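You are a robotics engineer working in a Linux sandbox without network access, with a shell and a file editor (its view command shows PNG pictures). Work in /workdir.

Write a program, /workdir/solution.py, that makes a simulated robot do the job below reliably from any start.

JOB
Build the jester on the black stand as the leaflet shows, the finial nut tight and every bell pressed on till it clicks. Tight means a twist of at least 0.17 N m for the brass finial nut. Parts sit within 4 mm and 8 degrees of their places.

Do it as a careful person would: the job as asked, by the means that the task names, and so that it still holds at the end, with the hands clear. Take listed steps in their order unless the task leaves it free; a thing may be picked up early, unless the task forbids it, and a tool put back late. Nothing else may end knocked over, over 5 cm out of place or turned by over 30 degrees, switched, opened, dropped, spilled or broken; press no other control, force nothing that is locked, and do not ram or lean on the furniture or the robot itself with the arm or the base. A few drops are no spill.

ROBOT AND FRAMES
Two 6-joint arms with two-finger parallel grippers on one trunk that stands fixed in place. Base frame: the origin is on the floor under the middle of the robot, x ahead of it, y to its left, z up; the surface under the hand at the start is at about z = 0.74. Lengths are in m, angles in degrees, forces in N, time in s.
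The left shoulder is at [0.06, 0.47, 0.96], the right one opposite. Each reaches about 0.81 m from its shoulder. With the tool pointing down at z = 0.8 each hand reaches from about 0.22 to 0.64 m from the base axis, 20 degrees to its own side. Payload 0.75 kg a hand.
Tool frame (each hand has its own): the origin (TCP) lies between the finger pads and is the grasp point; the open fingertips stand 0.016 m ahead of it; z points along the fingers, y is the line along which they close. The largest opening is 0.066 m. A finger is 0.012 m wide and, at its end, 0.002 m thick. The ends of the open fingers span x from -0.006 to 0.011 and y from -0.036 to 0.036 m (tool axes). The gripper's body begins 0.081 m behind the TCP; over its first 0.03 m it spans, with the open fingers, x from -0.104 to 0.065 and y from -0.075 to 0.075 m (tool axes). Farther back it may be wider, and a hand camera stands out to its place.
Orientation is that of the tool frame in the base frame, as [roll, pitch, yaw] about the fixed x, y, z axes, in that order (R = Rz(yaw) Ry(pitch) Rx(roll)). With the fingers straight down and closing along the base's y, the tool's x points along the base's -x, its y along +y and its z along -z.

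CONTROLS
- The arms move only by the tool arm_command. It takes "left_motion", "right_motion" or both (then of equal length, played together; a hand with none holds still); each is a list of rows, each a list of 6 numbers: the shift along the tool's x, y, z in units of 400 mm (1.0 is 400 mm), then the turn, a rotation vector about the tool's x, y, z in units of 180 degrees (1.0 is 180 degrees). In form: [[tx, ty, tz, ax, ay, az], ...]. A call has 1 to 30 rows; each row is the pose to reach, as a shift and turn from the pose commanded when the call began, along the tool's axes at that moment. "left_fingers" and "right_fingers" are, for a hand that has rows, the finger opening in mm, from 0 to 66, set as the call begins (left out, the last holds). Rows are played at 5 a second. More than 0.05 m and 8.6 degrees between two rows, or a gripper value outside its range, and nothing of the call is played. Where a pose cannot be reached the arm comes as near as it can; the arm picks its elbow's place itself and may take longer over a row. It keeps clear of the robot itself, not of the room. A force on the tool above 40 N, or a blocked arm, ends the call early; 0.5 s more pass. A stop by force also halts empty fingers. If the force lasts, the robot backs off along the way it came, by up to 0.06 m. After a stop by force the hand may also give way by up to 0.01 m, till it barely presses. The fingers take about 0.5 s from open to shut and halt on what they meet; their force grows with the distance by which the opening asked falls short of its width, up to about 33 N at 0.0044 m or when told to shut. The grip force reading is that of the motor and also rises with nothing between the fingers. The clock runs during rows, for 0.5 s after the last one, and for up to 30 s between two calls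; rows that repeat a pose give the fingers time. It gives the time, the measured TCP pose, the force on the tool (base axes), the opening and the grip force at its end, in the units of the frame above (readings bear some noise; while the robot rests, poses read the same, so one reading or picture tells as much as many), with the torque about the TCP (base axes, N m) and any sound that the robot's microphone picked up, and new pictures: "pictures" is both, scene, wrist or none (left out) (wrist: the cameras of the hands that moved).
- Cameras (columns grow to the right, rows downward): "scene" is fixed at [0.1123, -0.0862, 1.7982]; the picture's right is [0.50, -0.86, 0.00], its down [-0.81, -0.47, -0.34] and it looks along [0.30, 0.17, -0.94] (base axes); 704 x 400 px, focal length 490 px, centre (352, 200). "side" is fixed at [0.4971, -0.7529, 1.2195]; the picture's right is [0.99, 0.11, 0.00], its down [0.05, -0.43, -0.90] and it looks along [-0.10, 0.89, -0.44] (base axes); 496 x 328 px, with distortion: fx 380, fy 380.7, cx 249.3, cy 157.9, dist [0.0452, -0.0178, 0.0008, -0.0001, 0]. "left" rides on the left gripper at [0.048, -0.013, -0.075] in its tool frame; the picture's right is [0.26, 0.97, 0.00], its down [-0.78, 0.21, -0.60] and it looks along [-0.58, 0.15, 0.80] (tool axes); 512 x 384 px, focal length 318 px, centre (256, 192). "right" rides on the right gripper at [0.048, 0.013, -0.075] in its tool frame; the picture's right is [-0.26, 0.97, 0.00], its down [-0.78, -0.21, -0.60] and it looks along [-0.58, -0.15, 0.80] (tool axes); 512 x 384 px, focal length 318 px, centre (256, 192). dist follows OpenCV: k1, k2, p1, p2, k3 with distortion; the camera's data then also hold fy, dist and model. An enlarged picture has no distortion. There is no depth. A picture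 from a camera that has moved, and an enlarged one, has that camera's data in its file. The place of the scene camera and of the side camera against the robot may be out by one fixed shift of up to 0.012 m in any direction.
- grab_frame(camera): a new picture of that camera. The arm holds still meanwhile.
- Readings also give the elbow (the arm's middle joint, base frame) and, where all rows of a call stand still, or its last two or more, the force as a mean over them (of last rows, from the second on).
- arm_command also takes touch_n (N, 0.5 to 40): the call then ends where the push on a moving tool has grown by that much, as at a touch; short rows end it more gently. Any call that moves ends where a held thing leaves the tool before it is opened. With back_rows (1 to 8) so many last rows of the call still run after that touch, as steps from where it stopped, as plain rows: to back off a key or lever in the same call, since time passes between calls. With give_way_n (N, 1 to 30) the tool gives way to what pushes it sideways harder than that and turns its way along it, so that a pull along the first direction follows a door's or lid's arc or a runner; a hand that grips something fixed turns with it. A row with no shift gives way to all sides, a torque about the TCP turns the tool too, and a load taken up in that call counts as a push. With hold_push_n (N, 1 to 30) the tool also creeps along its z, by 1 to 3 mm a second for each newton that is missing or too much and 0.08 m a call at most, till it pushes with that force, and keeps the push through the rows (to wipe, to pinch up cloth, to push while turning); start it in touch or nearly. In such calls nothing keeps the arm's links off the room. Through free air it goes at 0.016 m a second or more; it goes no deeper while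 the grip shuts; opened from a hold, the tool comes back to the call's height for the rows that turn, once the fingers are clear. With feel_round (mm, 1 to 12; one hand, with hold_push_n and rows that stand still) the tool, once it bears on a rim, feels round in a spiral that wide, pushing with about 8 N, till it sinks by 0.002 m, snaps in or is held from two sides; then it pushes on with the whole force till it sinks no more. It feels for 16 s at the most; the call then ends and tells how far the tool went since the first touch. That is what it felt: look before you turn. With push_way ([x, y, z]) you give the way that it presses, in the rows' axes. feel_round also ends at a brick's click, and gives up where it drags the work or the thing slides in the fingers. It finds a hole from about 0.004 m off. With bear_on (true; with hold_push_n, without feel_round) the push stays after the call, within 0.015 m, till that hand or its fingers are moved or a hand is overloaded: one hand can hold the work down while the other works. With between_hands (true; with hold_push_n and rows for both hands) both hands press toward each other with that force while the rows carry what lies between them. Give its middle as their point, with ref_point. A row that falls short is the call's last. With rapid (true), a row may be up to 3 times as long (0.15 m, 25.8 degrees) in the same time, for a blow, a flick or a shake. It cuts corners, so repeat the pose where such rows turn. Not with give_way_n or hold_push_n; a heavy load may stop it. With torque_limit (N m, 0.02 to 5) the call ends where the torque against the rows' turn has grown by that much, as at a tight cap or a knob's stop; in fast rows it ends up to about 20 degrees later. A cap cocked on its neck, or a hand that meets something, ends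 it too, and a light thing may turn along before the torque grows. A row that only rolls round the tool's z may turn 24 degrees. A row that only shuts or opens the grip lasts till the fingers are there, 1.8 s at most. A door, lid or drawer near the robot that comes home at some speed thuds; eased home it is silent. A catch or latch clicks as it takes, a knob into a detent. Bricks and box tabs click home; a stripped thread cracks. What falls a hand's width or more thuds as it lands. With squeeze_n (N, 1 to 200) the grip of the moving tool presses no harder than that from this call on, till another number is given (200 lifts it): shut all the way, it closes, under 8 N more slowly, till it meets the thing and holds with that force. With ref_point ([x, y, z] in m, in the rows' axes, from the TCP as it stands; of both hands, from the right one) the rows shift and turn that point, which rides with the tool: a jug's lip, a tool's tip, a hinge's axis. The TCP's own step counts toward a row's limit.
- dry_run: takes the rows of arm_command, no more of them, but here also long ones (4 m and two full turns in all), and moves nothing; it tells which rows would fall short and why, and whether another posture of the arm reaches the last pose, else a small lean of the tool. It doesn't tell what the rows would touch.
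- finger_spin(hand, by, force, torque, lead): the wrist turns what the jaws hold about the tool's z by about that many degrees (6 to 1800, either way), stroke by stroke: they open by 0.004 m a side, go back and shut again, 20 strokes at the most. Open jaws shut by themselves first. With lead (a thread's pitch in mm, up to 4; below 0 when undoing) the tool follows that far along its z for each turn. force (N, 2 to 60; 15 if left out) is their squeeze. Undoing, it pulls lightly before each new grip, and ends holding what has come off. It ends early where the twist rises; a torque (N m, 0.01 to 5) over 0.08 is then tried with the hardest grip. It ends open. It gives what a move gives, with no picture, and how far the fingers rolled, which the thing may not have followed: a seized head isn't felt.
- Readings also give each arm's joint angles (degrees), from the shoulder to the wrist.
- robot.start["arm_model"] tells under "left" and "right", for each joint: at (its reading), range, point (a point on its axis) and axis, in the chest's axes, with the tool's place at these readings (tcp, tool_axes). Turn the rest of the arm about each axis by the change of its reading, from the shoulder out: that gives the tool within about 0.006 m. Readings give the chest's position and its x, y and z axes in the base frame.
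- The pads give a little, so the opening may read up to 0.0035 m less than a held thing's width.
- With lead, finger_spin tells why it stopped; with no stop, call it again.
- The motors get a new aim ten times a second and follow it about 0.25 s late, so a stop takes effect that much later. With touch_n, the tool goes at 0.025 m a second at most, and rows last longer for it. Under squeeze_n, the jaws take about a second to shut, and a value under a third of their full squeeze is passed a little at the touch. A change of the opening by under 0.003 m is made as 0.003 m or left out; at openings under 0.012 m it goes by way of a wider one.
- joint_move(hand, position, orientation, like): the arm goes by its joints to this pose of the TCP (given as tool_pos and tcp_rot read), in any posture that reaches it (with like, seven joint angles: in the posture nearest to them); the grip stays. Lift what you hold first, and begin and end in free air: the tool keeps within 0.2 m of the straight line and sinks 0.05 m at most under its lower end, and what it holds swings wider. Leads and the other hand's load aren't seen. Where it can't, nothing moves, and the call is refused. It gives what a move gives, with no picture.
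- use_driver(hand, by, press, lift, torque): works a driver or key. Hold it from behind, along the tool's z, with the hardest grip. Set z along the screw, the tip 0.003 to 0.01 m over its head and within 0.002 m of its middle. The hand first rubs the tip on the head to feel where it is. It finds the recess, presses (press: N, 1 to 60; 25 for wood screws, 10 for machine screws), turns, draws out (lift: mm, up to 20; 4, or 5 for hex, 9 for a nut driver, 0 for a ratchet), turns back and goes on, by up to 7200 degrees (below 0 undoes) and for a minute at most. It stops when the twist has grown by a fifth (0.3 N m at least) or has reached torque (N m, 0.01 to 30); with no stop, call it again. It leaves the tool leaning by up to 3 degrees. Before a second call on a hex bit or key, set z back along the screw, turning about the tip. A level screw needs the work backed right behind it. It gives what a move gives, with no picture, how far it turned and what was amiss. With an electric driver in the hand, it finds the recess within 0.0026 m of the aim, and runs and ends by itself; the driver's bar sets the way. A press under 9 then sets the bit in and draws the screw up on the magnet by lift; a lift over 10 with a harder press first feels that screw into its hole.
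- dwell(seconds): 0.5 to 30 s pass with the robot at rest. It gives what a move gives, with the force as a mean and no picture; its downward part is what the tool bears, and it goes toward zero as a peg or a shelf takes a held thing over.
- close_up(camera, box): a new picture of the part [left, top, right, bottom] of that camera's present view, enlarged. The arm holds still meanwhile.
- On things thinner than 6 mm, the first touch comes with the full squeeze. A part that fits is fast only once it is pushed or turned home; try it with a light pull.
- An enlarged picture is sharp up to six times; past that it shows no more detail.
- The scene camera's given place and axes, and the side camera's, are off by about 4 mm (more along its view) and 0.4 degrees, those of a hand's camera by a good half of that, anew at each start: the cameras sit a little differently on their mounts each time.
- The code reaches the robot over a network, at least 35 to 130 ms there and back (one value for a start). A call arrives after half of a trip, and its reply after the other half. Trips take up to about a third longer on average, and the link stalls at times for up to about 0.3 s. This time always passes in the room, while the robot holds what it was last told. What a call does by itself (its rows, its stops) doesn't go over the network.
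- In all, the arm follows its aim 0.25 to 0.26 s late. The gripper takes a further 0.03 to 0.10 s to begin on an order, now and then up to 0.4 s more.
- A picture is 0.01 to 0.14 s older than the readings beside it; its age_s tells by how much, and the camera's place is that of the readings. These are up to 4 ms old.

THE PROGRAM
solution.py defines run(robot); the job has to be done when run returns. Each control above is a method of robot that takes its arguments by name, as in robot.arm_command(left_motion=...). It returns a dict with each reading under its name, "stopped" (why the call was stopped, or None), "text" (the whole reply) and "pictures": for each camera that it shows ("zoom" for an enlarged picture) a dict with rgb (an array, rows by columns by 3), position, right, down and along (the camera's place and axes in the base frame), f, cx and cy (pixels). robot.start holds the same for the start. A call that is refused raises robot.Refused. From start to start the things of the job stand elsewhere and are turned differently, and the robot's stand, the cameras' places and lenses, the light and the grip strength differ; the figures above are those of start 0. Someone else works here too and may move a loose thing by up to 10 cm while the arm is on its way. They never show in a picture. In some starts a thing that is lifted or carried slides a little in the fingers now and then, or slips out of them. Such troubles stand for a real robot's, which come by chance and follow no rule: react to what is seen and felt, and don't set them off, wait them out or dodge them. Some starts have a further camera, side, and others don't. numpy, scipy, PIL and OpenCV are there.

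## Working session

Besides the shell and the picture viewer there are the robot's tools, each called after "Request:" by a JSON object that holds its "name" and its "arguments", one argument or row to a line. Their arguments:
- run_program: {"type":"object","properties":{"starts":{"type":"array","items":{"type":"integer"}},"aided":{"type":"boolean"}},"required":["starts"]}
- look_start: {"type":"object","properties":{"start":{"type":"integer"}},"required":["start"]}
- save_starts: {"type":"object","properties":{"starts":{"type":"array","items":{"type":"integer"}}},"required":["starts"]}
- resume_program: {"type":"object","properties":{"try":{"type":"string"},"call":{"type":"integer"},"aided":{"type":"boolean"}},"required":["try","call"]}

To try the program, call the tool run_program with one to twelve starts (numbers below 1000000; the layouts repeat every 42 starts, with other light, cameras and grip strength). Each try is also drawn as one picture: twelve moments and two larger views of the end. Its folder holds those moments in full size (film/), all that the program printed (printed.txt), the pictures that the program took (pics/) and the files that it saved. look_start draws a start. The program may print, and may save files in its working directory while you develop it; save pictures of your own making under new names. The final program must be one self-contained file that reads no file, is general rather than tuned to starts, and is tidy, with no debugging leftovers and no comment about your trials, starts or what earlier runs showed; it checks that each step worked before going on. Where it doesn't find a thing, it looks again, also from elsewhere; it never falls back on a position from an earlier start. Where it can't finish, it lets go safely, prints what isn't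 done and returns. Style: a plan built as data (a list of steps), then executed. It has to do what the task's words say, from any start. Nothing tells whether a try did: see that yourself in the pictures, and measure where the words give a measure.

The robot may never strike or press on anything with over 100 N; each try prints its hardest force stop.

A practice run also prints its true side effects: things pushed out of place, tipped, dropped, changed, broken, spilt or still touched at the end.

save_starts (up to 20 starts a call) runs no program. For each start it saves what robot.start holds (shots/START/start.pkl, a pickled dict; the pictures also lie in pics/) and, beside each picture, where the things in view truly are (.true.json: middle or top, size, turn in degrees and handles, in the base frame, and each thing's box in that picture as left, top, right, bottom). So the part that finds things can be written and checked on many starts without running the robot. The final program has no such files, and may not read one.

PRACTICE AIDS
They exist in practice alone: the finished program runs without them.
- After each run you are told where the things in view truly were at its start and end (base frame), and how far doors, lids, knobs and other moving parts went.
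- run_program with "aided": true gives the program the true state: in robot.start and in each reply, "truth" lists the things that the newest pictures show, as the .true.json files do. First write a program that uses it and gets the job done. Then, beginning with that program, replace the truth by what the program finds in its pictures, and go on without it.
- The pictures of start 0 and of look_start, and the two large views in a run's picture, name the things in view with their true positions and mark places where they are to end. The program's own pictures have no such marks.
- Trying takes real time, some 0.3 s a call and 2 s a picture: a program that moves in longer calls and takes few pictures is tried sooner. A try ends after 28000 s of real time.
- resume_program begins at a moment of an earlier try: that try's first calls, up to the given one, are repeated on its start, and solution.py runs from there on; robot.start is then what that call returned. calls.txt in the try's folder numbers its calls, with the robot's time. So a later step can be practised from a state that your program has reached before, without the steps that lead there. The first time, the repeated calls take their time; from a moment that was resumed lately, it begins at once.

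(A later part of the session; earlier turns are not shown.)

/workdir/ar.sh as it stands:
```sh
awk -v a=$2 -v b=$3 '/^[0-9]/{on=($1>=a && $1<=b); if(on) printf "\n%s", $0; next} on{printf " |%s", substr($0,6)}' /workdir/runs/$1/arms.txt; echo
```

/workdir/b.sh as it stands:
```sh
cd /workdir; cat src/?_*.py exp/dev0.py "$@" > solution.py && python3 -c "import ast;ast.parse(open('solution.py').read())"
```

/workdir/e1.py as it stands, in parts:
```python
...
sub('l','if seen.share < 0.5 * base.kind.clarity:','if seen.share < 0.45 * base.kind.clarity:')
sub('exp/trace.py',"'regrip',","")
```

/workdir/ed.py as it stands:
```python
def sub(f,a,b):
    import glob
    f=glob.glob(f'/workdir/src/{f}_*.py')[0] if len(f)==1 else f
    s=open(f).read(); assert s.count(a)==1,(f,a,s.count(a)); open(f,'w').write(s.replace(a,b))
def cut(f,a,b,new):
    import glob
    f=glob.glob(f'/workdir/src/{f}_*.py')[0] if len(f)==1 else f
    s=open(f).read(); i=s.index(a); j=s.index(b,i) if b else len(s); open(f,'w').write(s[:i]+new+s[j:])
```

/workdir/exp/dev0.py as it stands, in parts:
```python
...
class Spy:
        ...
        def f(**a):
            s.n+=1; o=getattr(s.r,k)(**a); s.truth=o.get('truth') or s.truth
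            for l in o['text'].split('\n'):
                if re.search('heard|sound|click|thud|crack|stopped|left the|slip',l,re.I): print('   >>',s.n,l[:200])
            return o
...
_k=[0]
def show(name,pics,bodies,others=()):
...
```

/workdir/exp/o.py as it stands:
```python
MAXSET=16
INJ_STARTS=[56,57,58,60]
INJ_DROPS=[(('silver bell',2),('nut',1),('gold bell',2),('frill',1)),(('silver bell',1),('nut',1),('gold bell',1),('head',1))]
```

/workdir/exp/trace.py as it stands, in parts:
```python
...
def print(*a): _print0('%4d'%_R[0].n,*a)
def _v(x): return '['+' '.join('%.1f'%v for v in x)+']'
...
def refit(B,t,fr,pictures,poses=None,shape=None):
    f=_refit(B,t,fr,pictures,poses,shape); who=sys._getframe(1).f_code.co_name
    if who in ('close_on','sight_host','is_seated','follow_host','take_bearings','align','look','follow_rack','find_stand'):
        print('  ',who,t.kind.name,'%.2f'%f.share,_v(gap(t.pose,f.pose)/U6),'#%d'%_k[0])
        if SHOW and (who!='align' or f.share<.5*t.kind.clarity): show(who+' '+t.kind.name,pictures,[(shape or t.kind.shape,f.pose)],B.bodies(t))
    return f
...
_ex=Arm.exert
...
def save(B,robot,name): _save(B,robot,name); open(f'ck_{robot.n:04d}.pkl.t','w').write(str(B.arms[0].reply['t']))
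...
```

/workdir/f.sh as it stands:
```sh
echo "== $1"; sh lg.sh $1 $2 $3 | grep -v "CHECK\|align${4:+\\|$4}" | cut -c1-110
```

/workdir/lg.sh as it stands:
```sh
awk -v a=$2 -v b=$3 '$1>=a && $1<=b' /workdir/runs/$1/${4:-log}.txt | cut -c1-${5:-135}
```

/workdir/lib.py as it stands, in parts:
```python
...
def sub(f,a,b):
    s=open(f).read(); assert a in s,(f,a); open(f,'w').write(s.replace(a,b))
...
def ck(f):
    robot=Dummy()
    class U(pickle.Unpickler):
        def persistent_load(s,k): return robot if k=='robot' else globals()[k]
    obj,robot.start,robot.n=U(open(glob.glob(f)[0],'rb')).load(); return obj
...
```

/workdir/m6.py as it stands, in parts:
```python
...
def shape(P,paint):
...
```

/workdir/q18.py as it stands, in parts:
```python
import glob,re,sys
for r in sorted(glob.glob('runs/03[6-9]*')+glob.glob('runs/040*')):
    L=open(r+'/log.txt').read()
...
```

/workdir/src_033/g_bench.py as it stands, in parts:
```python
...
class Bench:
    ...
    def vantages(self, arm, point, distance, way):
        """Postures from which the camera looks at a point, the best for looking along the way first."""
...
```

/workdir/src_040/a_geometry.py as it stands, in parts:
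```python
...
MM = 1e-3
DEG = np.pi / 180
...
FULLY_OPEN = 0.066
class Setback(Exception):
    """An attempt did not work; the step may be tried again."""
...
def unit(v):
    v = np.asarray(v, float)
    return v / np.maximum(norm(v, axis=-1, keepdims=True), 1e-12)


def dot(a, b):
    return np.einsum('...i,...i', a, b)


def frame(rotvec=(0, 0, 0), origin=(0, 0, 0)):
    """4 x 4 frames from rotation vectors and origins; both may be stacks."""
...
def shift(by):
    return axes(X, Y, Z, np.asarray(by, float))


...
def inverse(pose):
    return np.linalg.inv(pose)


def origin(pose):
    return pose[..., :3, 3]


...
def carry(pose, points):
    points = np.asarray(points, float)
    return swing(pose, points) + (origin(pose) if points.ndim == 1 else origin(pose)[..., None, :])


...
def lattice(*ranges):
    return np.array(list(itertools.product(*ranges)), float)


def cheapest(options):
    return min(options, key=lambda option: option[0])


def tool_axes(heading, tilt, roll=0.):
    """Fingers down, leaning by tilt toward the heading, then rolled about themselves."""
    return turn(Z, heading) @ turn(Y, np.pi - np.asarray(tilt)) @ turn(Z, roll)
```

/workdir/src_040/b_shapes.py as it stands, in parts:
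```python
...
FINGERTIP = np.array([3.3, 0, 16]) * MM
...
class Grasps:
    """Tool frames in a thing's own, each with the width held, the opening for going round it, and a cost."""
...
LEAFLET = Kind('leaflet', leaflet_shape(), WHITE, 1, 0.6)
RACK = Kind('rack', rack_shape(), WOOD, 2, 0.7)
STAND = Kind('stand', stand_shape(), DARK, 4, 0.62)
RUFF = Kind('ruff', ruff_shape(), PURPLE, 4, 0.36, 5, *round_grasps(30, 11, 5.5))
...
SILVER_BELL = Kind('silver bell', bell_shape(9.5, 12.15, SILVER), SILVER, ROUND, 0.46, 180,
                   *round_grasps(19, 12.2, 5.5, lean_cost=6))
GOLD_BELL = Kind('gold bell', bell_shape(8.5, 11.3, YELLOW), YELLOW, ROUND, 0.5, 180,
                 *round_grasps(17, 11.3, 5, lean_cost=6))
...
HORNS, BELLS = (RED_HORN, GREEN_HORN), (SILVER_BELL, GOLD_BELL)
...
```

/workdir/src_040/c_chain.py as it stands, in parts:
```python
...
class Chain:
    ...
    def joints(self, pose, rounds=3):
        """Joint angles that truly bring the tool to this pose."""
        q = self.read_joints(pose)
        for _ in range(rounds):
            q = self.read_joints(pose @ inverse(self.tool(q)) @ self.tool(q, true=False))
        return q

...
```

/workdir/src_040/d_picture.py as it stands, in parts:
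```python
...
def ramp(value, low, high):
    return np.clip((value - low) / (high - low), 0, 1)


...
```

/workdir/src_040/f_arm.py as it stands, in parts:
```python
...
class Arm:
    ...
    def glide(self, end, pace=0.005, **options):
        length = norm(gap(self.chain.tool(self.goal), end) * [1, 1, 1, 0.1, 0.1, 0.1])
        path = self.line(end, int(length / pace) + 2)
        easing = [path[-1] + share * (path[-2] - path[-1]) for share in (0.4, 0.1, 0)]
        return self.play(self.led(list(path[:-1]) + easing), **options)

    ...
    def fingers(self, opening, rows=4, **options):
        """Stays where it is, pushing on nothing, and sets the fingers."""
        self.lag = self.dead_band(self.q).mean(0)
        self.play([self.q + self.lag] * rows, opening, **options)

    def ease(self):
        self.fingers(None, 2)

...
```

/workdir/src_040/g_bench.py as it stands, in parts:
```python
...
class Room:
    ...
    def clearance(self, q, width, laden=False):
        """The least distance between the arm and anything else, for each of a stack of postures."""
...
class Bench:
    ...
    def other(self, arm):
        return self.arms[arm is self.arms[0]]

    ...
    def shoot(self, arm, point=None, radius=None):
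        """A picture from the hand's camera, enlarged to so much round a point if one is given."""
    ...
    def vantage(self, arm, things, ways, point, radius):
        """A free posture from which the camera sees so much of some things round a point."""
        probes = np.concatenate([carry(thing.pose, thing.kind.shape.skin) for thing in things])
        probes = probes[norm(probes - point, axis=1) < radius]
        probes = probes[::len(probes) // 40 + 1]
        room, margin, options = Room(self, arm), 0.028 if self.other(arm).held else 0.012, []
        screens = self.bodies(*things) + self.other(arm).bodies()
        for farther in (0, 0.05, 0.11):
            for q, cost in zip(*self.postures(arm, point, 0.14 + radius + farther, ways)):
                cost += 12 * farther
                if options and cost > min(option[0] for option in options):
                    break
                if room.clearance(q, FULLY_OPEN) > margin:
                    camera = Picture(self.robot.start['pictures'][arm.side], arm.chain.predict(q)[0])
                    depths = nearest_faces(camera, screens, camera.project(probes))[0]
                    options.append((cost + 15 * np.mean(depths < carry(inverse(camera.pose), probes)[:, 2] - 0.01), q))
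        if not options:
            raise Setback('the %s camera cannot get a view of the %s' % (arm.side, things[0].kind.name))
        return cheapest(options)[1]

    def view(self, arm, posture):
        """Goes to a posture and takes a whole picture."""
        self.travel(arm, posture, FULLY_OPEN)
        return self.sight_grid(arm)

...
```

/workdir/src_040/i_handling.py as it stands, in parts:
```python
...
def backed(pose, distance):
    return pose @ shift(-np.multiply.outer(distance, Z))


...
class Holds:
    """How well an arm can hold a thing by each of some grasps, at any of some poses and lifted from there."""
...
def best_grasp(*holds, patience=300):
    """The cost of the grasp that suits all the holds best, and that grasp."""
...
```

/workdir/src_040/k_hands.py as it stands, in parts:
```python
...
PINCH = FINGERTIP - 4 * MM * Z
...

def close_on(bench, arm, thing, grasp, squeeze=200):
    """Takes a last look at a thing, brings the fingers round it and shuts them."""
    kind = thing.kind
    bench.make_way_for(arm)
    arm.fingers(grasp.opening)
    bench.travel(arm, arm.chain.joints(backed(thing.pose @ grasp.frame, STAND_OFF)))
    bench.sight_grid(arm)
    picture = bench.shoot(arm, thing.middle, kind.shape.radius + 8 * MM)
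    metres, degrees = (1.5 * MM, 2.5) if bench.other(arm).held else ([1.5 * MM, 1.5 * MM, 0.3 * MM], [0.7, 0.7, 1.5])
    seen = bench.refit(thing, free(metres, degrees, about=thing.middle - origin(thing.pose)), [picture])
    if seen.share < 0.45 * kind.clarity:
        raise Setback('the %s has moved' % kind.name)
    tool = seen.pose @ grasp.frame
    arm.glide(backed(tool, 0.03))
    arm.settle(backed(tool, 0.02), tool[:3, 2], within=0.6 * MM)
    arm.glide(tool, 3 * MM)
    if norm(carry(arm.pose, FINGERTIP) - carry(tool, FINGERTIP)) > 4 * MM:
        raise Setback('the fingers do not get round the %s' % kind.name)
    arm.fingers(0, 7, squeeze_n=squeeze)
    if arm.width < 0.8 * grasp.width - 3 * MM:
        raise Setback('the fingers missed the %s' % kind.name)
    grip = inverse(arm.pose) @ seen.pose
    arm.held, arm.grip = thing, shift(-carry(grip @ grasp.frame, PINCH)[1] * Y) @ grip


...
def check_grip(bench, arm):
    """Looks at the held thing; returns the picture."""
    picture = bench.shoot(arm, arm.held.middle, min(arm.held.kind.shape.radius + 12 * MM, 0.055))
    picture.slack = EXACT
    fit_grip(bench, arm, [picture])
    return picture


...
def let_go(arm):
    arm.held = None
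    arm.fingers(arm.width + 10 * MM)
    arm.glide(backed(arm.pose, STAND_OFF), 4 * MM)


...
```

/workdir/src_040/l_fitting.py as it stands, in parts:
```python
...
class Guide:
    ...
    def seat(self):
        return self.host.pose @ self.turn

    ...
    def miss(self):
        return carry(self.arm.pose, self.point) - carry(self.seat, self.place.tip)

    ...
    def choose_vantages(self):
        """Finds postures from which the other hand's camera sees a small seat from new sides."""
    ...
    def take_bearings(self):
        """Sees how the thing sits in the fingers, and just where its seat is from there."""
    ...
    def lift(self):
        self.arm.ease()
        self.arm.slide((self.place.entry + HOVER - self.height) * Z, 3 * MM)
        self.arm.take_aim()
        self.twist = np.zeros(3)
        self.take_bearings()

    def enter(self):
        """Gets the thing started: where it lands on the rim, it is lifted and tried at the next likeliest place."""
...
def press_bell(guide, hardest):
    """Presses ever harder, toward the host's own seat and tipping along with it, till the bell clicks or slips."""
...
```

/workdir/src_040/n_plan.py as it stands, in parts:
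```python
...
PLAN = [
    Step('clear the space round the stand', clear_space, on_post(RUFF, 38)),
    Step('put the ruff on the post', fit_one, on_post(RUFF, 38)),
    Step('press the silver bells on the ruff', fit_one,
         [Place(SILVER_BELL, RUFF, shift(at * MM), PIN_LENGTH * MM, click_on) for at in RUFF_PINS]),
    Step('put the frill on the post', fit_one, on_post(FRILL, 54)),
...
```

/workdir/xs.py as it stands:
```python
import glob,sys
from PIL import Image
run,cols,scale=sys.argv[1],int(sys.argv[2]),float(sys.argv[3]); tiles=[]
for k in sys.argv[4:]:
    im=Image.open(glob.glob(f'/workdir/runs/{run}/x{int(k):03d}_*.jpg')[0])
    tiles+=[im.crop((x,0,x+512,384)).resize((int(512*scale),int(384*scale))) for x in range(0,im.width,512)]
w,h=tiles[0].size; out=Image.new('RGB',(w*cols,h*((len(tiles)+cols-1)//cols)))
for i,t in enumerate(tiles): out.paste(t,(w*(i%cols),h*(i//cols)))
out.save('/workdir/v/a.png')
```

```bash
cd /workdir && ls runs/039_start49/x35* runs/039_start49/film | head -30; python3 - <<'EOF'
from PIL import Image
import glob
fs=[glob.glob(f'/workdir/runs/039_start49/x{k}_*')[0] for k in (347,355)]
ims=[Image.open(f) for f in fs]
W=max(i.width for i in ims); o=Image.new('RGB',(W,sum(i.height for i in ims))); y=0
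for i in ims: o.paste(i,(0,y)); y+=i.height
o.save('/workdir/v/a.png')
EOF
```

```text
runs/039_start49/x350_grip.jpg
runs/039_start49/x351_grip.jpg
runs/039_start49/x352_grip.jpg
runs/039_start49/x353_grip.jpg
runs/039_start49/x354_take_bearings.jpg
runs/039_start49/x355_take_bearings.jpg

runs/039_start49/film:
00_0s.png
01_75s.png
02_149s.png
03_302s.png
04_484s.png
05_825s.png
06_1019s.png
07_1415s.png
08_1746s.png
09_2385s.png
10_2786s.png
11_3149s.png
```

View /workdir/v/a.png

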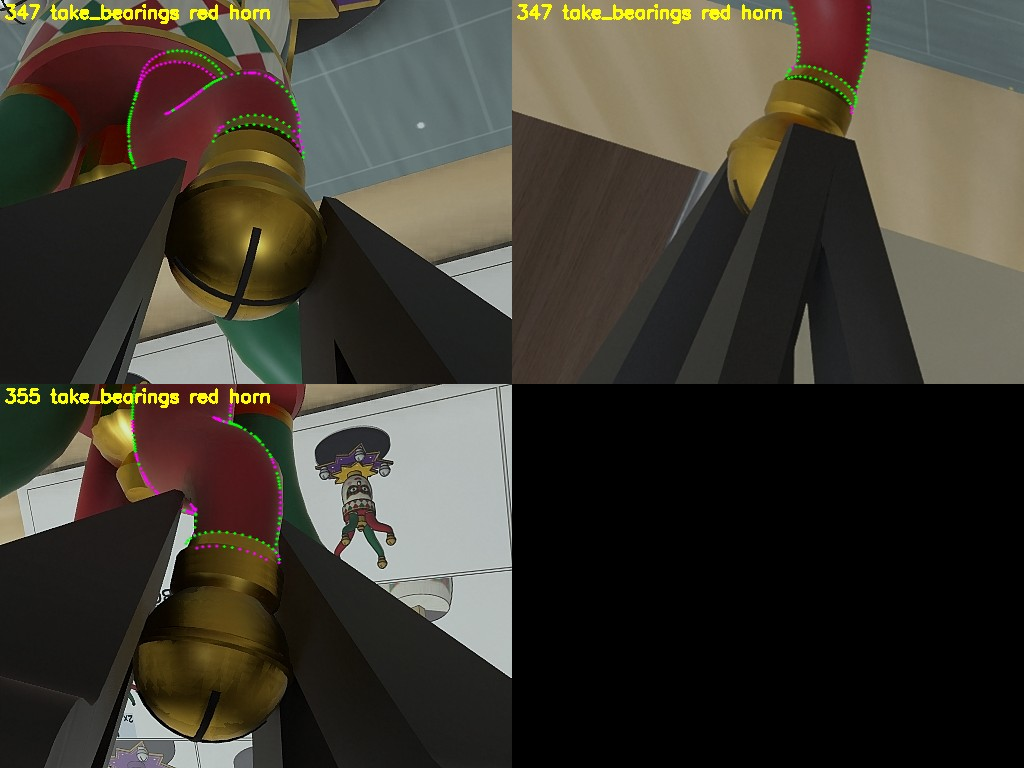

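```bash
cd /workdir && sed -n 118,125p src/a_geometry.py && cat > e3.py <<'EOF'
from ed import *
sub('k','''def close_on(bench, arm, thing, grasp, squeeze=200):
    """Takes a last look at a thing, brings the fingers round it and shuts them."""
''','''def reach_for(bench, arm, thing, grasp):
    """Takes a last look at a thing and brings the fingers to it; returns its pose."""
''')
sub('k','''    arm.fingers(0, 7, squeeze_n=squeeze)
    if arm.width < 0.8 * grasp.width - 3 * MM:
        raise Setback('the fingers missed the %s' % kind.name)
    grip = inverse(arm.pose) @ seen.pose
''','''    return seen.pose


def close_on(bench, arm, thing, grasp, squeeze=200):
    pose = reach_for(bench, arm, thing, grasp)
    arm.fingers(0, 7, squeeze_n=squeeze)
    if arm.width < 0.8 * grasp.width - 3 * MM:
        raise Setback('the fingers missed the %s' % thing.kind.name)
    grip = inverse(arm.pose) @ pose
''')
sub('exp/trace.py',"('close_on','sight_host'","('reach_for','sight_host'")
EOF
python3 e3.py
cat > exp/thumb.py <<'EOF'
_N=int((re.findall(r'_start(\d+)',os.getcwd())+[-1])[0]); _nb=[0]; _rng=np.random.default_rng(abs(_N))
def thumb_presses(radius, height):
    heading, tilt, roll = lattice(range(0, 360, 20), range(0, 41, 8), range(0, 360, 15)).T * DEG
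    half = radius - 2.3
    frames = shift(height * MM * Z) @ tool_axes(heading, tilt, roll) @ shift(-np.sqrt(radius**2 - half**2) * MM * Z - FINGERTIP)
    costs = (frames[:, 2, 0] / 0.15) ** 2 + (frames[:, 2, 1] / 0.4) ** 2
    widths = np.full(len(frames), 2 * half * MM)
    return Grasps(frames, widths, widths, costs)[costs < 8]
PRESSES={SILVER_BELL:thumb_presses(9.5,12.15),GOLD_BELL:thumb_presses(8.5,11.3)}
def pusher(arm,host,point):
    start=arm.pose; pinch=carry(start,point); lever=pinch-origin(host.pose); inward=-unit(lever*[1,1,0]); side=np.cross(Z,inward)
    def push(tag,force,share):
        moved=carry(arm.pose,point)-pinch
        way=share*unit(lever)[2]*ramp(moved@inward,3*MM,.5*MM)*inward-Z
        tool=frame(np.cross(lever,moved)/dot(lever,lever),pinch+moved*Z)@shift(-pinch)@start
        _ex(arm,arm.chain.joints(tool),point,np.array([force*way]*3)); M=np.array([inward,side,Z])
        print('    X',tag,force,share,_v(M@(carry(arm.pose,point)-pinch)/MM),'F',_v(M@arm.force),'w %.1f'%(arm.width/MM),'CLICK'*arm.clicked)
    return push,inward
def thumb(g,share):
    B,bell,host=g.bench,g.thing,g.host
    g.arm.ease(); let_go(g.arm); bell.pose=g.seat@shift(1.3*MM*Z)
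    c,gr,arm=cheapest((*best_grasp(Holds(B,a,bell,PRESSES[bell.kind],bell.pose,.01)),a) for a in B.arms)
    if c==np.inf: raise Setback('no thumb')
    bell.pose=reach_for(B,arm,bell,gr); arm.heard=g.arm.heard; g.arm=arm; o=B.other(arm)
    g.choose_vantages()
    try:
        if g.vantages: B.view(o,g.vantages[0])
    except NoWay: g.vantages=[]
    point=carry(inverse(gr.frame),bell.kind.shape.middle); push,inward=pusher(arm,host,point); T=arm.pose
    print('   THUMB',bell.kind.name,arm.side,'cost %.1f xz %.2f yz %.2f y.in %.2f'%(c,T[2,0],T[2,1],T[:3,1]@inward),_v((carry(inverse(T),bell.middle)-point)/MM),'#%d'%_k[0])
    def snap(name): show(name,[B.shoot(arm,bell.middle,.022)]+[B.shoot(o,bell.middle,.022) for _ in g.vantages[:1]],[])
    snap('thumb 0')
    for force in range(7,32,3):
        push('thumb',force,share); snap('thumb %d'%force)
        if arm.clicked or arm.width>gr.width+2.5*MM or norm(origin(arm.pose-T))>.013: break
    arm.ease(); arm.glide(backed(arm.pose,.012),2*MM); snap('after')
    if not arm.clicked: raise Setback('thumb failed')
def click_on(g):
    _nb[0]+=1; n=_nb[0]+_N
    for attempt in range(5):
        g.enter()
        if g.arm.clicked: return
        g.take_bearings()
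        if norm(g.miss[:2])<(1.3+.4*attempt)*MM and g.slip<10*DEG and not g.is_awry and g.height<g.place.entry+(1+attempt)*MM:
            if g.height>3*MM or g.bench.setbacks>1:
                press_bell(g,13 if g.height>3*MM else 19)
                if g.arm.clicked: return
            else:
                if n%2:
                    push,_=pusher(g.arm,g.host,PINCH)
                    for force in (7,9,11,13):
                        for share in _rng.permutation([-.1,.2,.5,.8]) if g.thing.kind is GOLD_BELL else [.5,.5]:
                            push('held',force,share)
                            if g.arm.clicked: return
                        check_grip(g.bench,g.arm)
                        if g.slip>12*DEG or norm(g.creep)>2.5*MM: break
                    g.arm.ease(); g.take_bearings()
                if g.height<3*MM and norm(g.miss[:2])<2*MM: return thumb(g,[0,.25,.5][n//2%3])
        g.lift()
        if g.is_awry: break
    raise Setback('the %s does not click' % g.thing.kind.name)
for _s in PLAN:
    for _p in _s.places:
        if _p.kind in BELLS: _p.fasten=click_on
EOF
echo "MAXSET=8" > exp/o.py; sh b.sh exp/trace.py exp/o.py exp/thumb.py
cat > u4.py <<'EOF'
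from lib import *
import re
src=open('exp/thumb.py').read(); exec(src[src.index('def thumb_presses'):src.index('def pusher')])
print({k.name:len(v.cost) for k,v in PRESSES.items()})
for r in sorted(glob.glob('runs/040*')):
    B=ck(sorted(glob.glob(r+'/ck_????.pkl'))[-1]); B.setbacks=0; out=[]; t0=time.time(); all_=list(B.things)
    for t in [t for t in all_ if t.host and t.kind in BELLS]:
        B.things=[o for o in all_ if t.kind is GOLD_BELL or o.kind in (STAND,RUFF,SILVER_BELL,RACK,LEAFLET)]
        c,g,a=cheapest((*best_grasp(Holds(B,a,t,PRESSES[t.kind],t.pose,.01)),a) for a in B.arms)
        out.append('%s%s %.1f(%.1f %.1f)'%(t.kind.name[0],a.side[0],c,abs(g.frame[2,0]),abs(g.frame[2,1])) if g else 'NONE')
    print(r[-2:],*out,'%.0fs'%(time.time()-t0))
EOF
python3 u4.py
```

```text
def cheapest(options):
    return min(options, key=lambda option: option[0])


def tool_axes(heading, tilt, roll=0.):
    """Fingers down, leaning by tilt toward the heading, then rolled about themselves."""
    return turn(Z, heading) @ turn(Y, np.pi - np.asarray(tilt)) @ turn(Z, roll)
{'silver bell': 2160, 'gold bell': 2160}
47 gl 0.4(0.0 0.0) gl 0.9(0.0 0.1) gl 1.8(0.0 0.4) gl 0.7(0.0 0.1) sl 0.5(0.0 0.0) sl 1.2(0.0 0.1) sl 1.4(0.1 0.3) sl 0.5(0.0 0.0) 2s
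48 gl 0.4(0.0 0.0) gl 0.4(0.0 0.0) gl 1.2(0.0 0.3) gl 1.2(0.0 0.3) sl 0.6(0.0 0.0) sl 0.5(0.0 0.0) sl 0.7(0.0 0.0) sr 1.6(0.0 0.3) 2s
51 gl 1.1(0.0 0.3) gl 0.8(0.0 0.1) gl 2.7(0.0 0.5) gl 2.4(0.0 0.4) sr 2.8(0.0 0.5) sl 1.0(0.0 0.1) sl 0.6(0.0 0.0) sl 1.5(0.0 0.3) 1s
55 gl 0.4(0.0 0.0) gl 0.4(0.0 0.0) gl 1.0(0.0 0.1) gl 1.3(0.0 0.3) sl 0.5(0.0 0.0) sl 0.4(0.0 0.0) sl 1.4(0.0 0.0) sl 0.7(0.0 0.1) 2s
56 gr 2.0(0.0 0.4) gl 0.8(0.0 0.1) sl 0.8(0.0 0.1) sr 2.2(0.0 0.4) sl 1.2(0.0 0.3) gl 2.1(0.0 0.4) sl 0.5(0.0 0.0) 2s
57 gl 1.2(0.0 0.3) gl 2.1(0.0 0.4) gl 0.8(0.0 0.1) sl 0.4(0.0 0.0) sl 1.8(0.1 0.3) sl 1.2(0.0 0.3) sl 0.5(0.0 0.0) 1s
58 gl 0.7(0.0 0.1) gl 0.5(0.0 0.0) gl 1.2(0.0 0.3) sl 0.8(0.0 0.0) sl 0.4(0.0 0.0) sl 0.9(0.0 0.1) sl 0.4(0.0 0.0) gl 0.4(0.0 0.0) 2s
59 gl 2.4(0.0 0.4) gr 3.3(0.0 0.5) gl 1.0(0.0 0.1) gl 1.7(0.0 0.3) sl 0.8(0.0 0.1) sr 1.8(0.0 0.3) sl 0.9(0.0 0.1) sl 3.5(0.0 0.5) 1s
60 sr 2.7(0.0 0.4) sl 0.9(0.0 0.1) sr 0.9(0.0 0.1) sr 0.8(0.0 0.1) 1s
61 gl 0.4(0.0 0.0) gl 1.2(0.0 0.3) gl 0.5(0.0 0.0) gl 1.8(0.0 0.4) sl 0.6(0.0 0.0) sr 2.1(0.0 0.4) sl 0.9(0.0 0.0) sl 0.5(0.0 0.0) 2s
84 gl 0.7(0.0 0.1) gl 1.8(0.0 0.4) gl 1.0(0.0 0.1) gl 0.4(0.0 0.0) sl 0.4(0.0 0.0) sl 1.0(0.0 0.1) sl 1.5(0.1 0.3) sl 0.5(0.0 0.0) 2s
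86 sl 0.9(0.0 0.1) sl 0.7(0.0 0.0) sl 3.6(0.0 0.5) sl 1.9(0.0 0.4) 1s
```

```bash
cd /workdir && echo "MAXSET=3; STOP='frill'" > exp/o.py; sh b.sh exp/trace.py exp/o.py exp/thumb.py
```

```text
(no output)
```

Request:
{"name": "run_program", "arguments": {
  "starts": [59],
  "aided": true
}}

```text
start 59: the program ran to its end; ended at 642 s after 338 calls; force stops 0; side effects: none; picture: runs/041_start59/film.png
truly, at the start (base frame, m): black jester stand middle [0.513, 0.042, 0.827], turned -45.0 degrees; purple ruff middle [0.559, 0.257, 0.757], turned -45.0 degrees; yellow frill middle [0.481, 0.376, 0.755], turned -80.0 degrees; masked jester head middle [0.357, 0.269, 0.777], turned -57.0 degrees; harlequin crown middle [0.373, 0.385, 0.76], turned -150.0 degrees; red horn middle [0.59, -0.083, 0.756], turned -133.0 degrees; green horn middle [0.562, -0.382, 0.748], turned -161.0 degrees; red horn middle [0.666, -0.234, 0.753], turned 138.0 degrees; green horn middle [0.619, -0.273, 0.771], turned -167.0 degrees; brass finial nut middle [0.439, 0.274, 0.762], turned -155.0 degrees; silver bell middle [0.347, -0.063, 0.76], turned 145.0 degrees; gold bell middle [0.341, -0.01, 0.759], turned 65.0 degrees; silver bell middle [0.479, -0.418, 0.749], turned 16.0 degrees; gold bell middle [0.414, -0.095, 0.759], turned -49.0 degrees; silver bell middle [0.429, -0.236, 0.76], turned -94.0 degrees; gold bell middle [0.368, -0.124, 0.759], turned -65.0 degrees
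truly, at the end (base frame, m): black jester stand middle [0.468, 0.02, 0.827], turned -84.0 degrees; purple ruff middle [0.468, 0.02, 0.795], turned -174.0 degrees; yellow frill middle [0.481, 0.376, 0.755], turned -80.0 degrees; masked jester head middle [0.357, 0.269, 0.777], turned -57.0 degrees; harlequin crown middle [0.373, 0.385, 0.76], turned -150.0 degrees; red horn middle [0.59, -0.083, 0.756], turned -133.0 degrees; green horn middle [0.562, -0.382, 0.748], turned -161.0 degrees; red horn middle [0.666, -0.234, 0.753], turned 138.0 degrees; green horn middle [0.619, -0.273, 0.771], turned -167.0 degrees; brass finial nut middle [0.439, 0.274, 0.762], turned -155.0 degrees; silver bell middle [0.347, -0.063, 0.76], turned 145.0 degrees; gold bell middle [0.341, -0.01, 0.759], turned 65.0 degrees; silver bell middle [0.479, -0.418, 0.749], turned 16.0 degrees; gold bell middle [0.414, -0.095, 0.759], turned -49.0 degrees; silver bell middle [0.429, -0.236, 0.76], turned -94.0 degrees; gold bell middle [0.368, -0.124, 0.759], turned -65.0 degrees
```

```bash
cd /workdir && sh f.sh 041_start59 130 340 'align\|follow_host\|sight_host\|grip\|take_bear' | cut -c1-120
```

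```text
== 041_start59
 130 Done: put the ruff on the post
 130 FIT silver bell t 245 real 187
 140    inspect silver bell 0.50 [433.8 -310.0 761.0] moved 1.3 tilt 0 #13
 148   take right silver bell cost 2.8 w 19/29 lean 45 tilt 0 [-0.3 0.0 11.9]
 154    reach_for silver bell 0.48 [-0.1 -0.1 0.1 -1.0 -0.6 -0.1] #16
 160    shut w 17.2 [-0.9 0.0 0.1]
 175    bearings [0.1 0.4 15.5] slip 1 vantages 1
 181    sink [-0.4 0.1 9.0] -> [0.6 -0.5 0.7] True F [-7.0 -6.4 2.9] lean 42
 184    bearings [0.1 0.3 1.5] slip 1 vantages 1
 194    reach_for silver bell 0.37 [-0.1 -0.4 0.1 0.3 -0.5 -0.1] #26
 204    THUMB silver bell left cost 3.5 xz -0.02 yz 0.51 y.in -0.49 [0.2 0.7 0.8] #27
 207     X thumb 7 0 [0.3 -1.7 -4.4] F [-5.8 3.0 10.1] w 16.8 
 210     X thumb 10 0 [0.5 -2.0 -5.0] F [2.9 -2.2 11.7] w 16.8 
 213     X thumb 13 0 [0.4 -2.5 -5.4] F [0.5 -0.4 15.0] w 17.2 
 217    >> 217 stopped in row 3 (left hand): the held thing left the tool; the commanded pose is now the measu
 217 Setback: the left arm was stopped: stopped in row 3 (left hand): the held thing left the tool; the comman
 217   free_hands
 225 FIT silver bell t 404 real 321
 237    inspect silver bell 0.45 [565.8 37.0 802.8] moved 2.3 tilt 4 #31
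 246   take left silver bell cost 1.8 w 19/29 lean 36 tilt 4 [0.1 -0.4 11.7]
 248    >> 248 stopped in row 3 (left hand): the held thing left the tool; the commanded pose is now the measu
 248 Setback: the left arm was stopped: stopped in row 3 (left hand): the held thing left the tool; the comman
 248   free_hands
 252 FIT silver bell t 461 real 358
 262    inspect silver bell 0.01 [565.8 37.0 802.8] moved 0.0 tilt 4 #34
 262 Setback: the silver bell is not where it was
 262   free_hands
 266 FIT silver bell t 486 real 378
 276    is_seated silver bell 0.04 [-0.5 -2.6 -5.3 0.6 -0.1 -0.1] #36
 276   look_for
 338    inspect silver bell 0.48 [474.4 -421.6 749.0] moved 6.5 tilt 90 #37
 338   relay
 338 Setback: neither hand can get hold of the silver bell
 338 END real 481 cpu 58
```

```bash
cd /workdir && python3 xs.py 041_start59 4 0.6 27 28 29 30 31 34; sh ar.sh 041_start59 213 224 | cut -c1-150;  sh ar.sh 041_start59 246 250 | cut -c1-150; grep ">>" runs/041_start59/log.txt
```

```text
213 l q [-36.07 53.19 56.23 -19.11 43.15 113.07] tip [562.9 40.7 803.1] F [-0.5 0.4 15.0] w 17.2 | exert goal-q [-0.13 0.51 -1.17 0.12 0.75 -0.26] tip
216 l q [-36.08 53.01 56.58 -19.46 42.43 113.50] tip [563.7 39.7 804.2] F [9.8 -7.4 2.9] w 15.8 | fingers goal-q [0.04 0.12 -0.13 0.09 0.44 -0.17] tip
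217 l q [-35.90 52.04 57.76 -20.07 42.34 114.21] tip [561.9 41.8 808.2] F [-0.8 0.5 1.1] w 13.9
218 l q [-35.88 52.06 57.45 -20.16 42.45 114.31] tip [562.7 41.0 809.8] F [0.2 -0.3 -3.3] w 13.5 | fingers goal-q [-0.02 -0.03 0.30 0.09 -0.12 -0.10] 
219 l q [-35.90 52.01 57.59 -20.31 42.19 114.42] tip [562.9 40.5 810.0] F [0.7 -0.6 -3.5] w 23.4 | fingers goal-q [0.02 0.05 -0.13 0.14 0.27 -0.11] ti
220 l q [-34.80 42.91 65.05 -21.37 42.46 116.14] tip [554.8 57.8 863.0] F [11.1 -8.0 -2.7] w 23.4 | glide goal-q [0.02 1.27 -0.20 0.63 0.62 -0.59] tip
221 l q [-34.81 42.95 65.21 -20.97 42.80 116.16] tip [553.4 59.5 860.6] F [6.3 -3.9 0.4] w 23.4
222 r q [63.38 50.00 61.64 -58.55 51.29 41.67] tip [475.4 15.1 856.5] F [0.4 0.5 -0.2] w 66.0 | fingers goal-q [0.02 0.14 -0.26 0.18 0.23 -0.36] tipgo
223 r q [63.38 50.00 61.64 -58.55 51.29 41.67] tip [475.4 15.1 856.5] F [0.3 0.7 0.3] w 66.0 | fingers goal-q [0.00 0.00 0.00 0.00 0.00 0.00] tipgoal 
224 r q [66.57 44.25 66.95 -58.29 53.83 43.42] tip [441.5 15.2 884.6] F [5.2 11.4 -2.7] w 66.0 | glide goal-q [-0.05 -0.53 0.81 -0.26 -0.06 0.19] tipg

247 l q [-52.74 46.77 66.53 41.67 46.24 -123.65] tip [520.5 33.3 835.4] F [-0.2 -1.2 5.6] w 35.0 | fingers goal-q [0.07 0.20 -0.04 0.21 -0.46 -1.46] t
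248 l q [-61.07 39.95 70.71 41.36 52.91 -130.51] tip [447.2 2.8 877.5] F [1.1 -2.3 0.9] w 29.0
249 l q [-61.08 39.94 70.27 41.03 53.07 -129.98] tip [447.3 1.4 879.6] F [-0.1 -0.0 -3.7] w 29.0 | fingers goal-q [0.01 0.01 0.44 0.33 -0.16 -0.53] ti
250 l q [-61.10 39.92 70.49 41.11 52.93 -130.49] tip [446.9 1.6 878.7] F [3.1 -6.7 1.0] w 29.0
 217    >> 217 stopped in row 3 (left hand): the held thing left the tool; the commanded pose is now the measured one
 248    >> 248 stopped in row 3 (left hand): the held thing left the tool; the commanded pose is now the measured one
```

View /workdir/v/a.png

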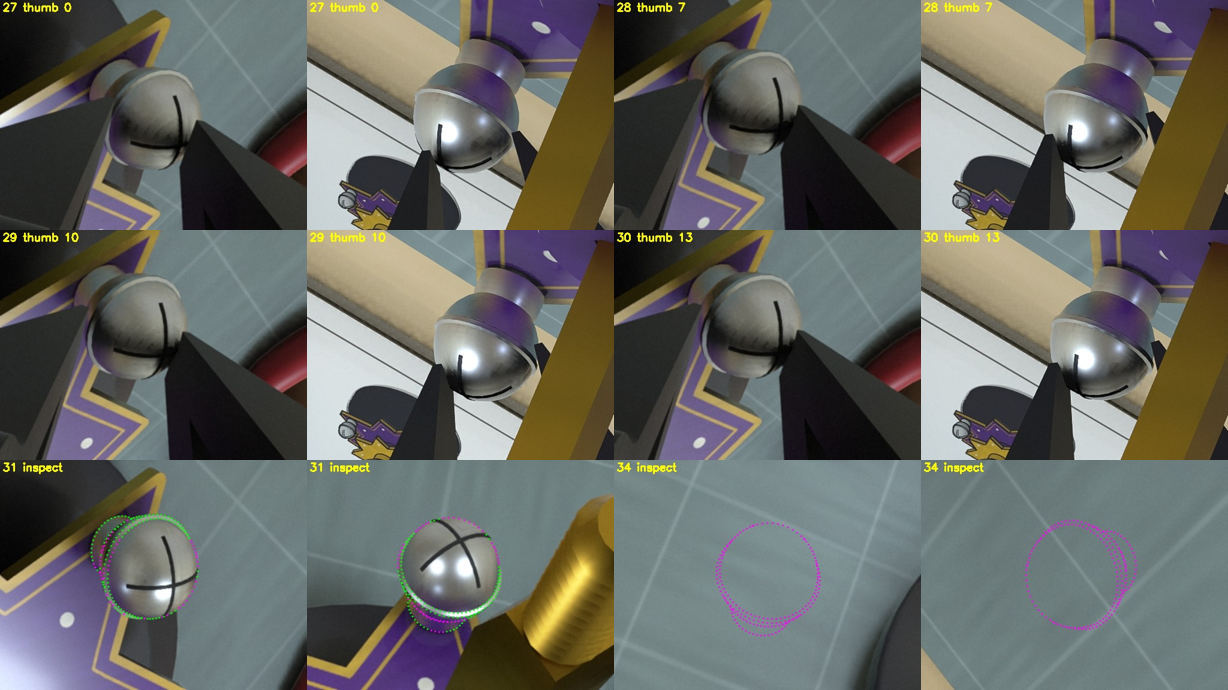

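```bash
cd /workdir && cat > e4.py <<'EOF'
from ed import *
sub('g','if room.clearance(q, FULLY_OPEN) > margin:','if all(room.clearance(q, width) > margin for width in (FULLY_OPEN, FULLY_OPEN / 3)):')
sub('exp/thumb.py','half = radius - 2.3','half = radius * 0.58')
sub('exp/thumb.py','arm.width>gr.width+2.5*MM','arm.width>gr.width+6*MM')
sub('exp/thumb.py',"arm.ease(); arm.glide(backed","arm.ease(); arm.fingers(arm.width+8*MM); arm.glide(backed")
EOF
python3 e4.py; sh f.sh 040_start60 575 1250 'align\|follow_host\|sight_host\|take_bear\|free_h\|FIT' | cut -c1-120
```

```text
== 040_start60
 577    grip1 0.62 [-0.2 0.1 -0.1 0.1 -0.1 0.2] w 53.8 #109
 577 INJ drop head
 580 Setback: INJ dropped at tilt 70
 584   look_for
 625    inspect head 0.11 [341.1 -128.9 776.2] moved 0.0 tilt 14 #110
 625 Setback: the head is not where it was
 629   look_for
 697    inspect head 0.09 [339.3 -127.1 782.3] moved 0.0 tilt 6 #111
 697 Setback: the head is not where it was
 701   look_for
 768    inspect head 0.09 [340.8 -127.3 782.1] moved 0.0 tilt 6 #112
 768 Setback: the head is not where it was
 772   look_for
 838    inspect head 0.37 [714.2 227.7 777.3] moved 9.1 tilt 110 #113
 838   relay
 838   take left head cost 2.6 w 56/66 lean 63 tilt 26 [-1.4 -5.4 26.7]
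 844    close_on head 0.14 [-0.9 0.9 -0.1 -0.2 0.2 1.2] #114
 844 Setback: the head has moved
 856    inspect head 0.10 [714.7 225.7 772.7] moved 5.0 tilt 116 #115
 856   relay
 856   take left head cost 11.2 w 56/66 lean 47 tilt 28 [-1.8 -1.8 30.5]
 861    close_on head 0.21 [-1.5 2.5 -0.2 -0.4 0.2 0.9] #116
 861 Setback: the head has moved
 894    inspect head 0.06 [714.7 225.7 772.7] moved 0.0 tilt 116 #117
 894 Setback: the head is not where it was
 898   look_for
 967    inspect head 0.12 [341.3 -122.8 768.5] moved 0.0 tilt 26 #118
 967 Setback: the head is not where it was
 971   look_for
1020    inspect head 0.06 [706.7 229.5 775.5] moved 0.0 tilt 4 #119
1020 Setback: the head is not where it was
1024   look_for
1169    inspect head 0.04 [735.2 643.6 776.2] moved 0.0 tilt 90 #120
1169 Setback: the head is not where it was
1173   look_for
1242    inspect head 0.11 [341.3 -127.8 763.1] moved 0.0 tilt 11 #121
1242 Setback: the head is not where it was
1246   look_for
```

```bash
cd /workdir && python3 xs.py 040_start60 4 0.55 110 113; cp v/a.png v/b.png; sh f.sh 040_start56 1745 2090 'align\|follow_host\|sight_host\|take_bear\|free_h\|FIT' | cut -c1-120; ls runs/040_start60 | grep "ck_.*pkl$"
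```

```text
== 040_start56
1749    grip3 0.57 [-0.1 -0.0 0.1 -0.3 -0.3 0.3] w 14.4 #265
1749    bearings [0.9 -0.1 29.7] slip 0 vantages 2
1757     press 5 [2.6 1.0 12.1] F [0.3 0.2 7.4]
1758     press 8 [2.1 1.9 10.7] F [1.0 -1.7 11.5]
1760    >> 1760 stopped in row 4 (left hand): the held thing left the tool; the commanded pose is now the meas
1760 Setback: the left arm was stopped: stopped in row 4 (left hand): the held thing left the tool; the comman
1776    is_seated red horn 0.13 [0.2 5.5 0.2 0.9 2.3 -0.7] #269
1776   look_for
1817    inspect red horn 0.07 [678.3 -115.0 772.9] moved 0.0 tilt 56 #270
1817 Setback: the red horn is not where it was
1831    is_seated red horn 0.23 [-0.7 2.3 2.3 0.2 3.5 -2.2] #272
1831   look_for
1884    inspect red horn 0.06 [690.1 -108.7 754.8] moved 0.0 tilt 21 #273
1884 Setback: the red horn is not where it was
1898    is_seated red horn 0.20 [-1.0 4.0 1.9 3.3 2.1 0.1] #275
1898   look_for
1951    inspect red horn 0.04 [676.2 -119.2 783.0] moved 0.0 tilt 22 #276
1951 Setback: the red horn is not where it was
1965    is_seated red horn 0.36 [1.7 1.9 2.1 0.7 -0.3 -5.6] #278
1966 Done: stand the horns in the crown
1976    inspect gold bell 0.51 [393.0 -287.4 760.1] moved 0.6 tilt 0 #279
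1984   find_stand
2002    find_stand ruff 0.43 [-1.3 -2.8 0.0 -0.0 0.0 -2.2] #281
2002    find_stand ruff 0.43 [0.0 -0.1 0.0 0.0 -0.0 0.0] #282
2012    follow_face [0.0 0.0 0.0 -0.0 -0.0 0.0] #283
2012 Setback: the red horn is not where it was
2024    inspect gold bell 0.46 [361.8 -209.7 760.3] moved 0.6 tilt 1 #285
2032   take right gold bell cost 0.5 w 17/27 lean 22 tilt 1 [-0.1 0.3 10.6]
2037    close_on gold bell 0.45 [-0.1 0.1 -0.0 -0.1 -0.2 -0.0] #288
2043    shut w 15.4 [0.4 -0.0 0.2]
2046    grip1 0.49 [-0.5 0.2 0.6 -14.3 0.4 -35.4] w 15.4 #289
2051    grip1 0.52 [-0.0 0.0 0.1 -0.2 0.0 -0.5] w 15.4 #290
2056    grip2 0.55 [0.0 0.0 -0.0 -0.0 -0.1 -0.1] w 15.4 #291
2056    bearings [0.8 -0.6 13.9] slip 0 vantages 1
2061    sink [0.0 0.1 9.4] -> [1.0 0.6 2.0] True F [11.9 12.5 3.6] lean 23
2062    grip1 0.50 [0.1 0.0 -0.1 0.1 1.0 0.1] w 15.4 #294
2064    grip2 0.49 [0.0 0.0 -0.1 0.0 -0.8 -0.1] w 15.4 #295
2064    bearings [-0.3 0.5 1.7] slip 0 vantages 1
2065     push [-0.7 2.9 -7.0] [-0.2 -1.8 -1.7] F [-3.4 -7.7 7.6]
2066     push [-1.0 4.2 -10.0] [2.6 -0.5 -1.7] F [4.7 -1.1 18.1]
2067    grip1 0.57 [-0.1 -0.0 -0.1 1.7 4.8 0.8] w 15.4 #298
2068     push [-1.3 5.4 -13.0] [-1.9 -0.5 -0.6] F [-4.2 -11.8 14.8]
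2069    grip1 0.58 [-0.0 -0.0 -0.3 1.1 -0.1 0.8] w 15.2 #299
2070     push [-1.5 6.7 -16.0] [1.1 -0.4 -5.8] F [8.7 -0.8 23.9]
2071    grip1 0.62 [-0.9 0.0 -5.4 1.4 0.7 4.3] w 15.2 #300
2073    grip1 0.58 [-0.1 0.0 0.1 -0.2 -0.4 -0.4] w 15.2 #301
2075    grip2 0.53 [-0.0 -0.0 0.1 0.0 0.2 0.0] w 15.2 #302
2075    bearings [-0.6 0.4 2.0] slip 6 vantages 1
2076     push [-0.8 2.9 -7.0] [-0.8 -1.9 -1.9] F [-2.0 -5.4 7.8]
2077     push [-1.1 4.1 -10.0] [2.9 -0.9 -1.2] F [6.7 -0.3 19.0]
2078    grip1 0.60 [0.2 -0.0 -0.3 0.5 2.6 -0.1] w 15.2 #305
2079     push [-1.4 5.3 -13.0] [-2.2 -0.1 0.1] F [0.0 -8.1 16.0]
2080    grip1 0.60 [-0.1 -0.0 -0.1 0.3 -0.5 -0.1] w 15.2 #306
2081    >> 2081 heard: snap
2081     push [-1.7 6.5 -16.0] [-1.2 1.1 -10.2] F [6.8 -0.3 19.5]
ck_0061.pkl
ck_0129.pkl
ck_0168s.pkl
ck_0250.pkl
ck_0316.pkl
ck_0392.pkl
ck_0472.pkl
ck_0546.pkl
ck_0580s.pkl
ck_0625s.pkl
ck_0697s.pkl
ck_0768s.pkl
ck_0844s.pkl
ck_0861s.pkl
ck_0894s.pkl
ck_0967s.pkl
ck_1020s.pkl
ck_1169s.pkl
ck_1242s.pkl
```

View /workdir/v/b.png

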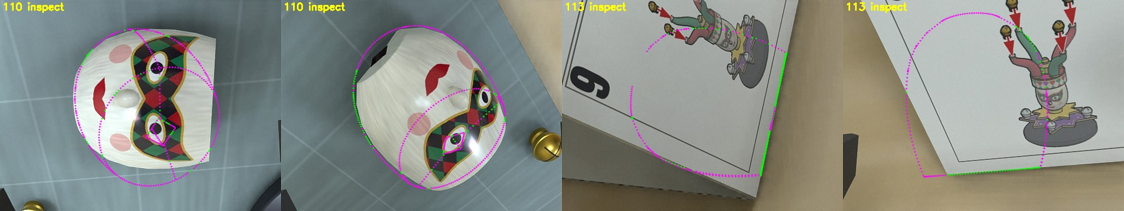

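```bash
cd /workdir && python3 xs.py 040_start56 4 0.6 268 269 277 278; sh f.sh 040_start56 1755 2012 'FIT\|inspect' | cut -c1-120 | grep "follow_host\|sight"
```

```text
1776    follow_host crown 0.16 [1.1 6.6 -0.4 0.6 -0.4 2.9] #268
1831    follow_host crown 0.19 [0.8 5.4 -1.2 -0.2 0.5 2.4] #271
1898    follow_host crown 0.21 [0.3 0.9 0.6 0.3 -0.6 1.1] #274
1965    follow_host crown 0.17 [0.2 0.7 0.0 0.9 -0.3 1.0] #277
1984    follow_host red horn 0.26 [-3.9 -0.7 -1.7 1.1 3.3 -6.6] #280
2012    sight_host red horn 0.10 [-2.0 -0.5 0.5 0.0 0.0 2.9] #284
```

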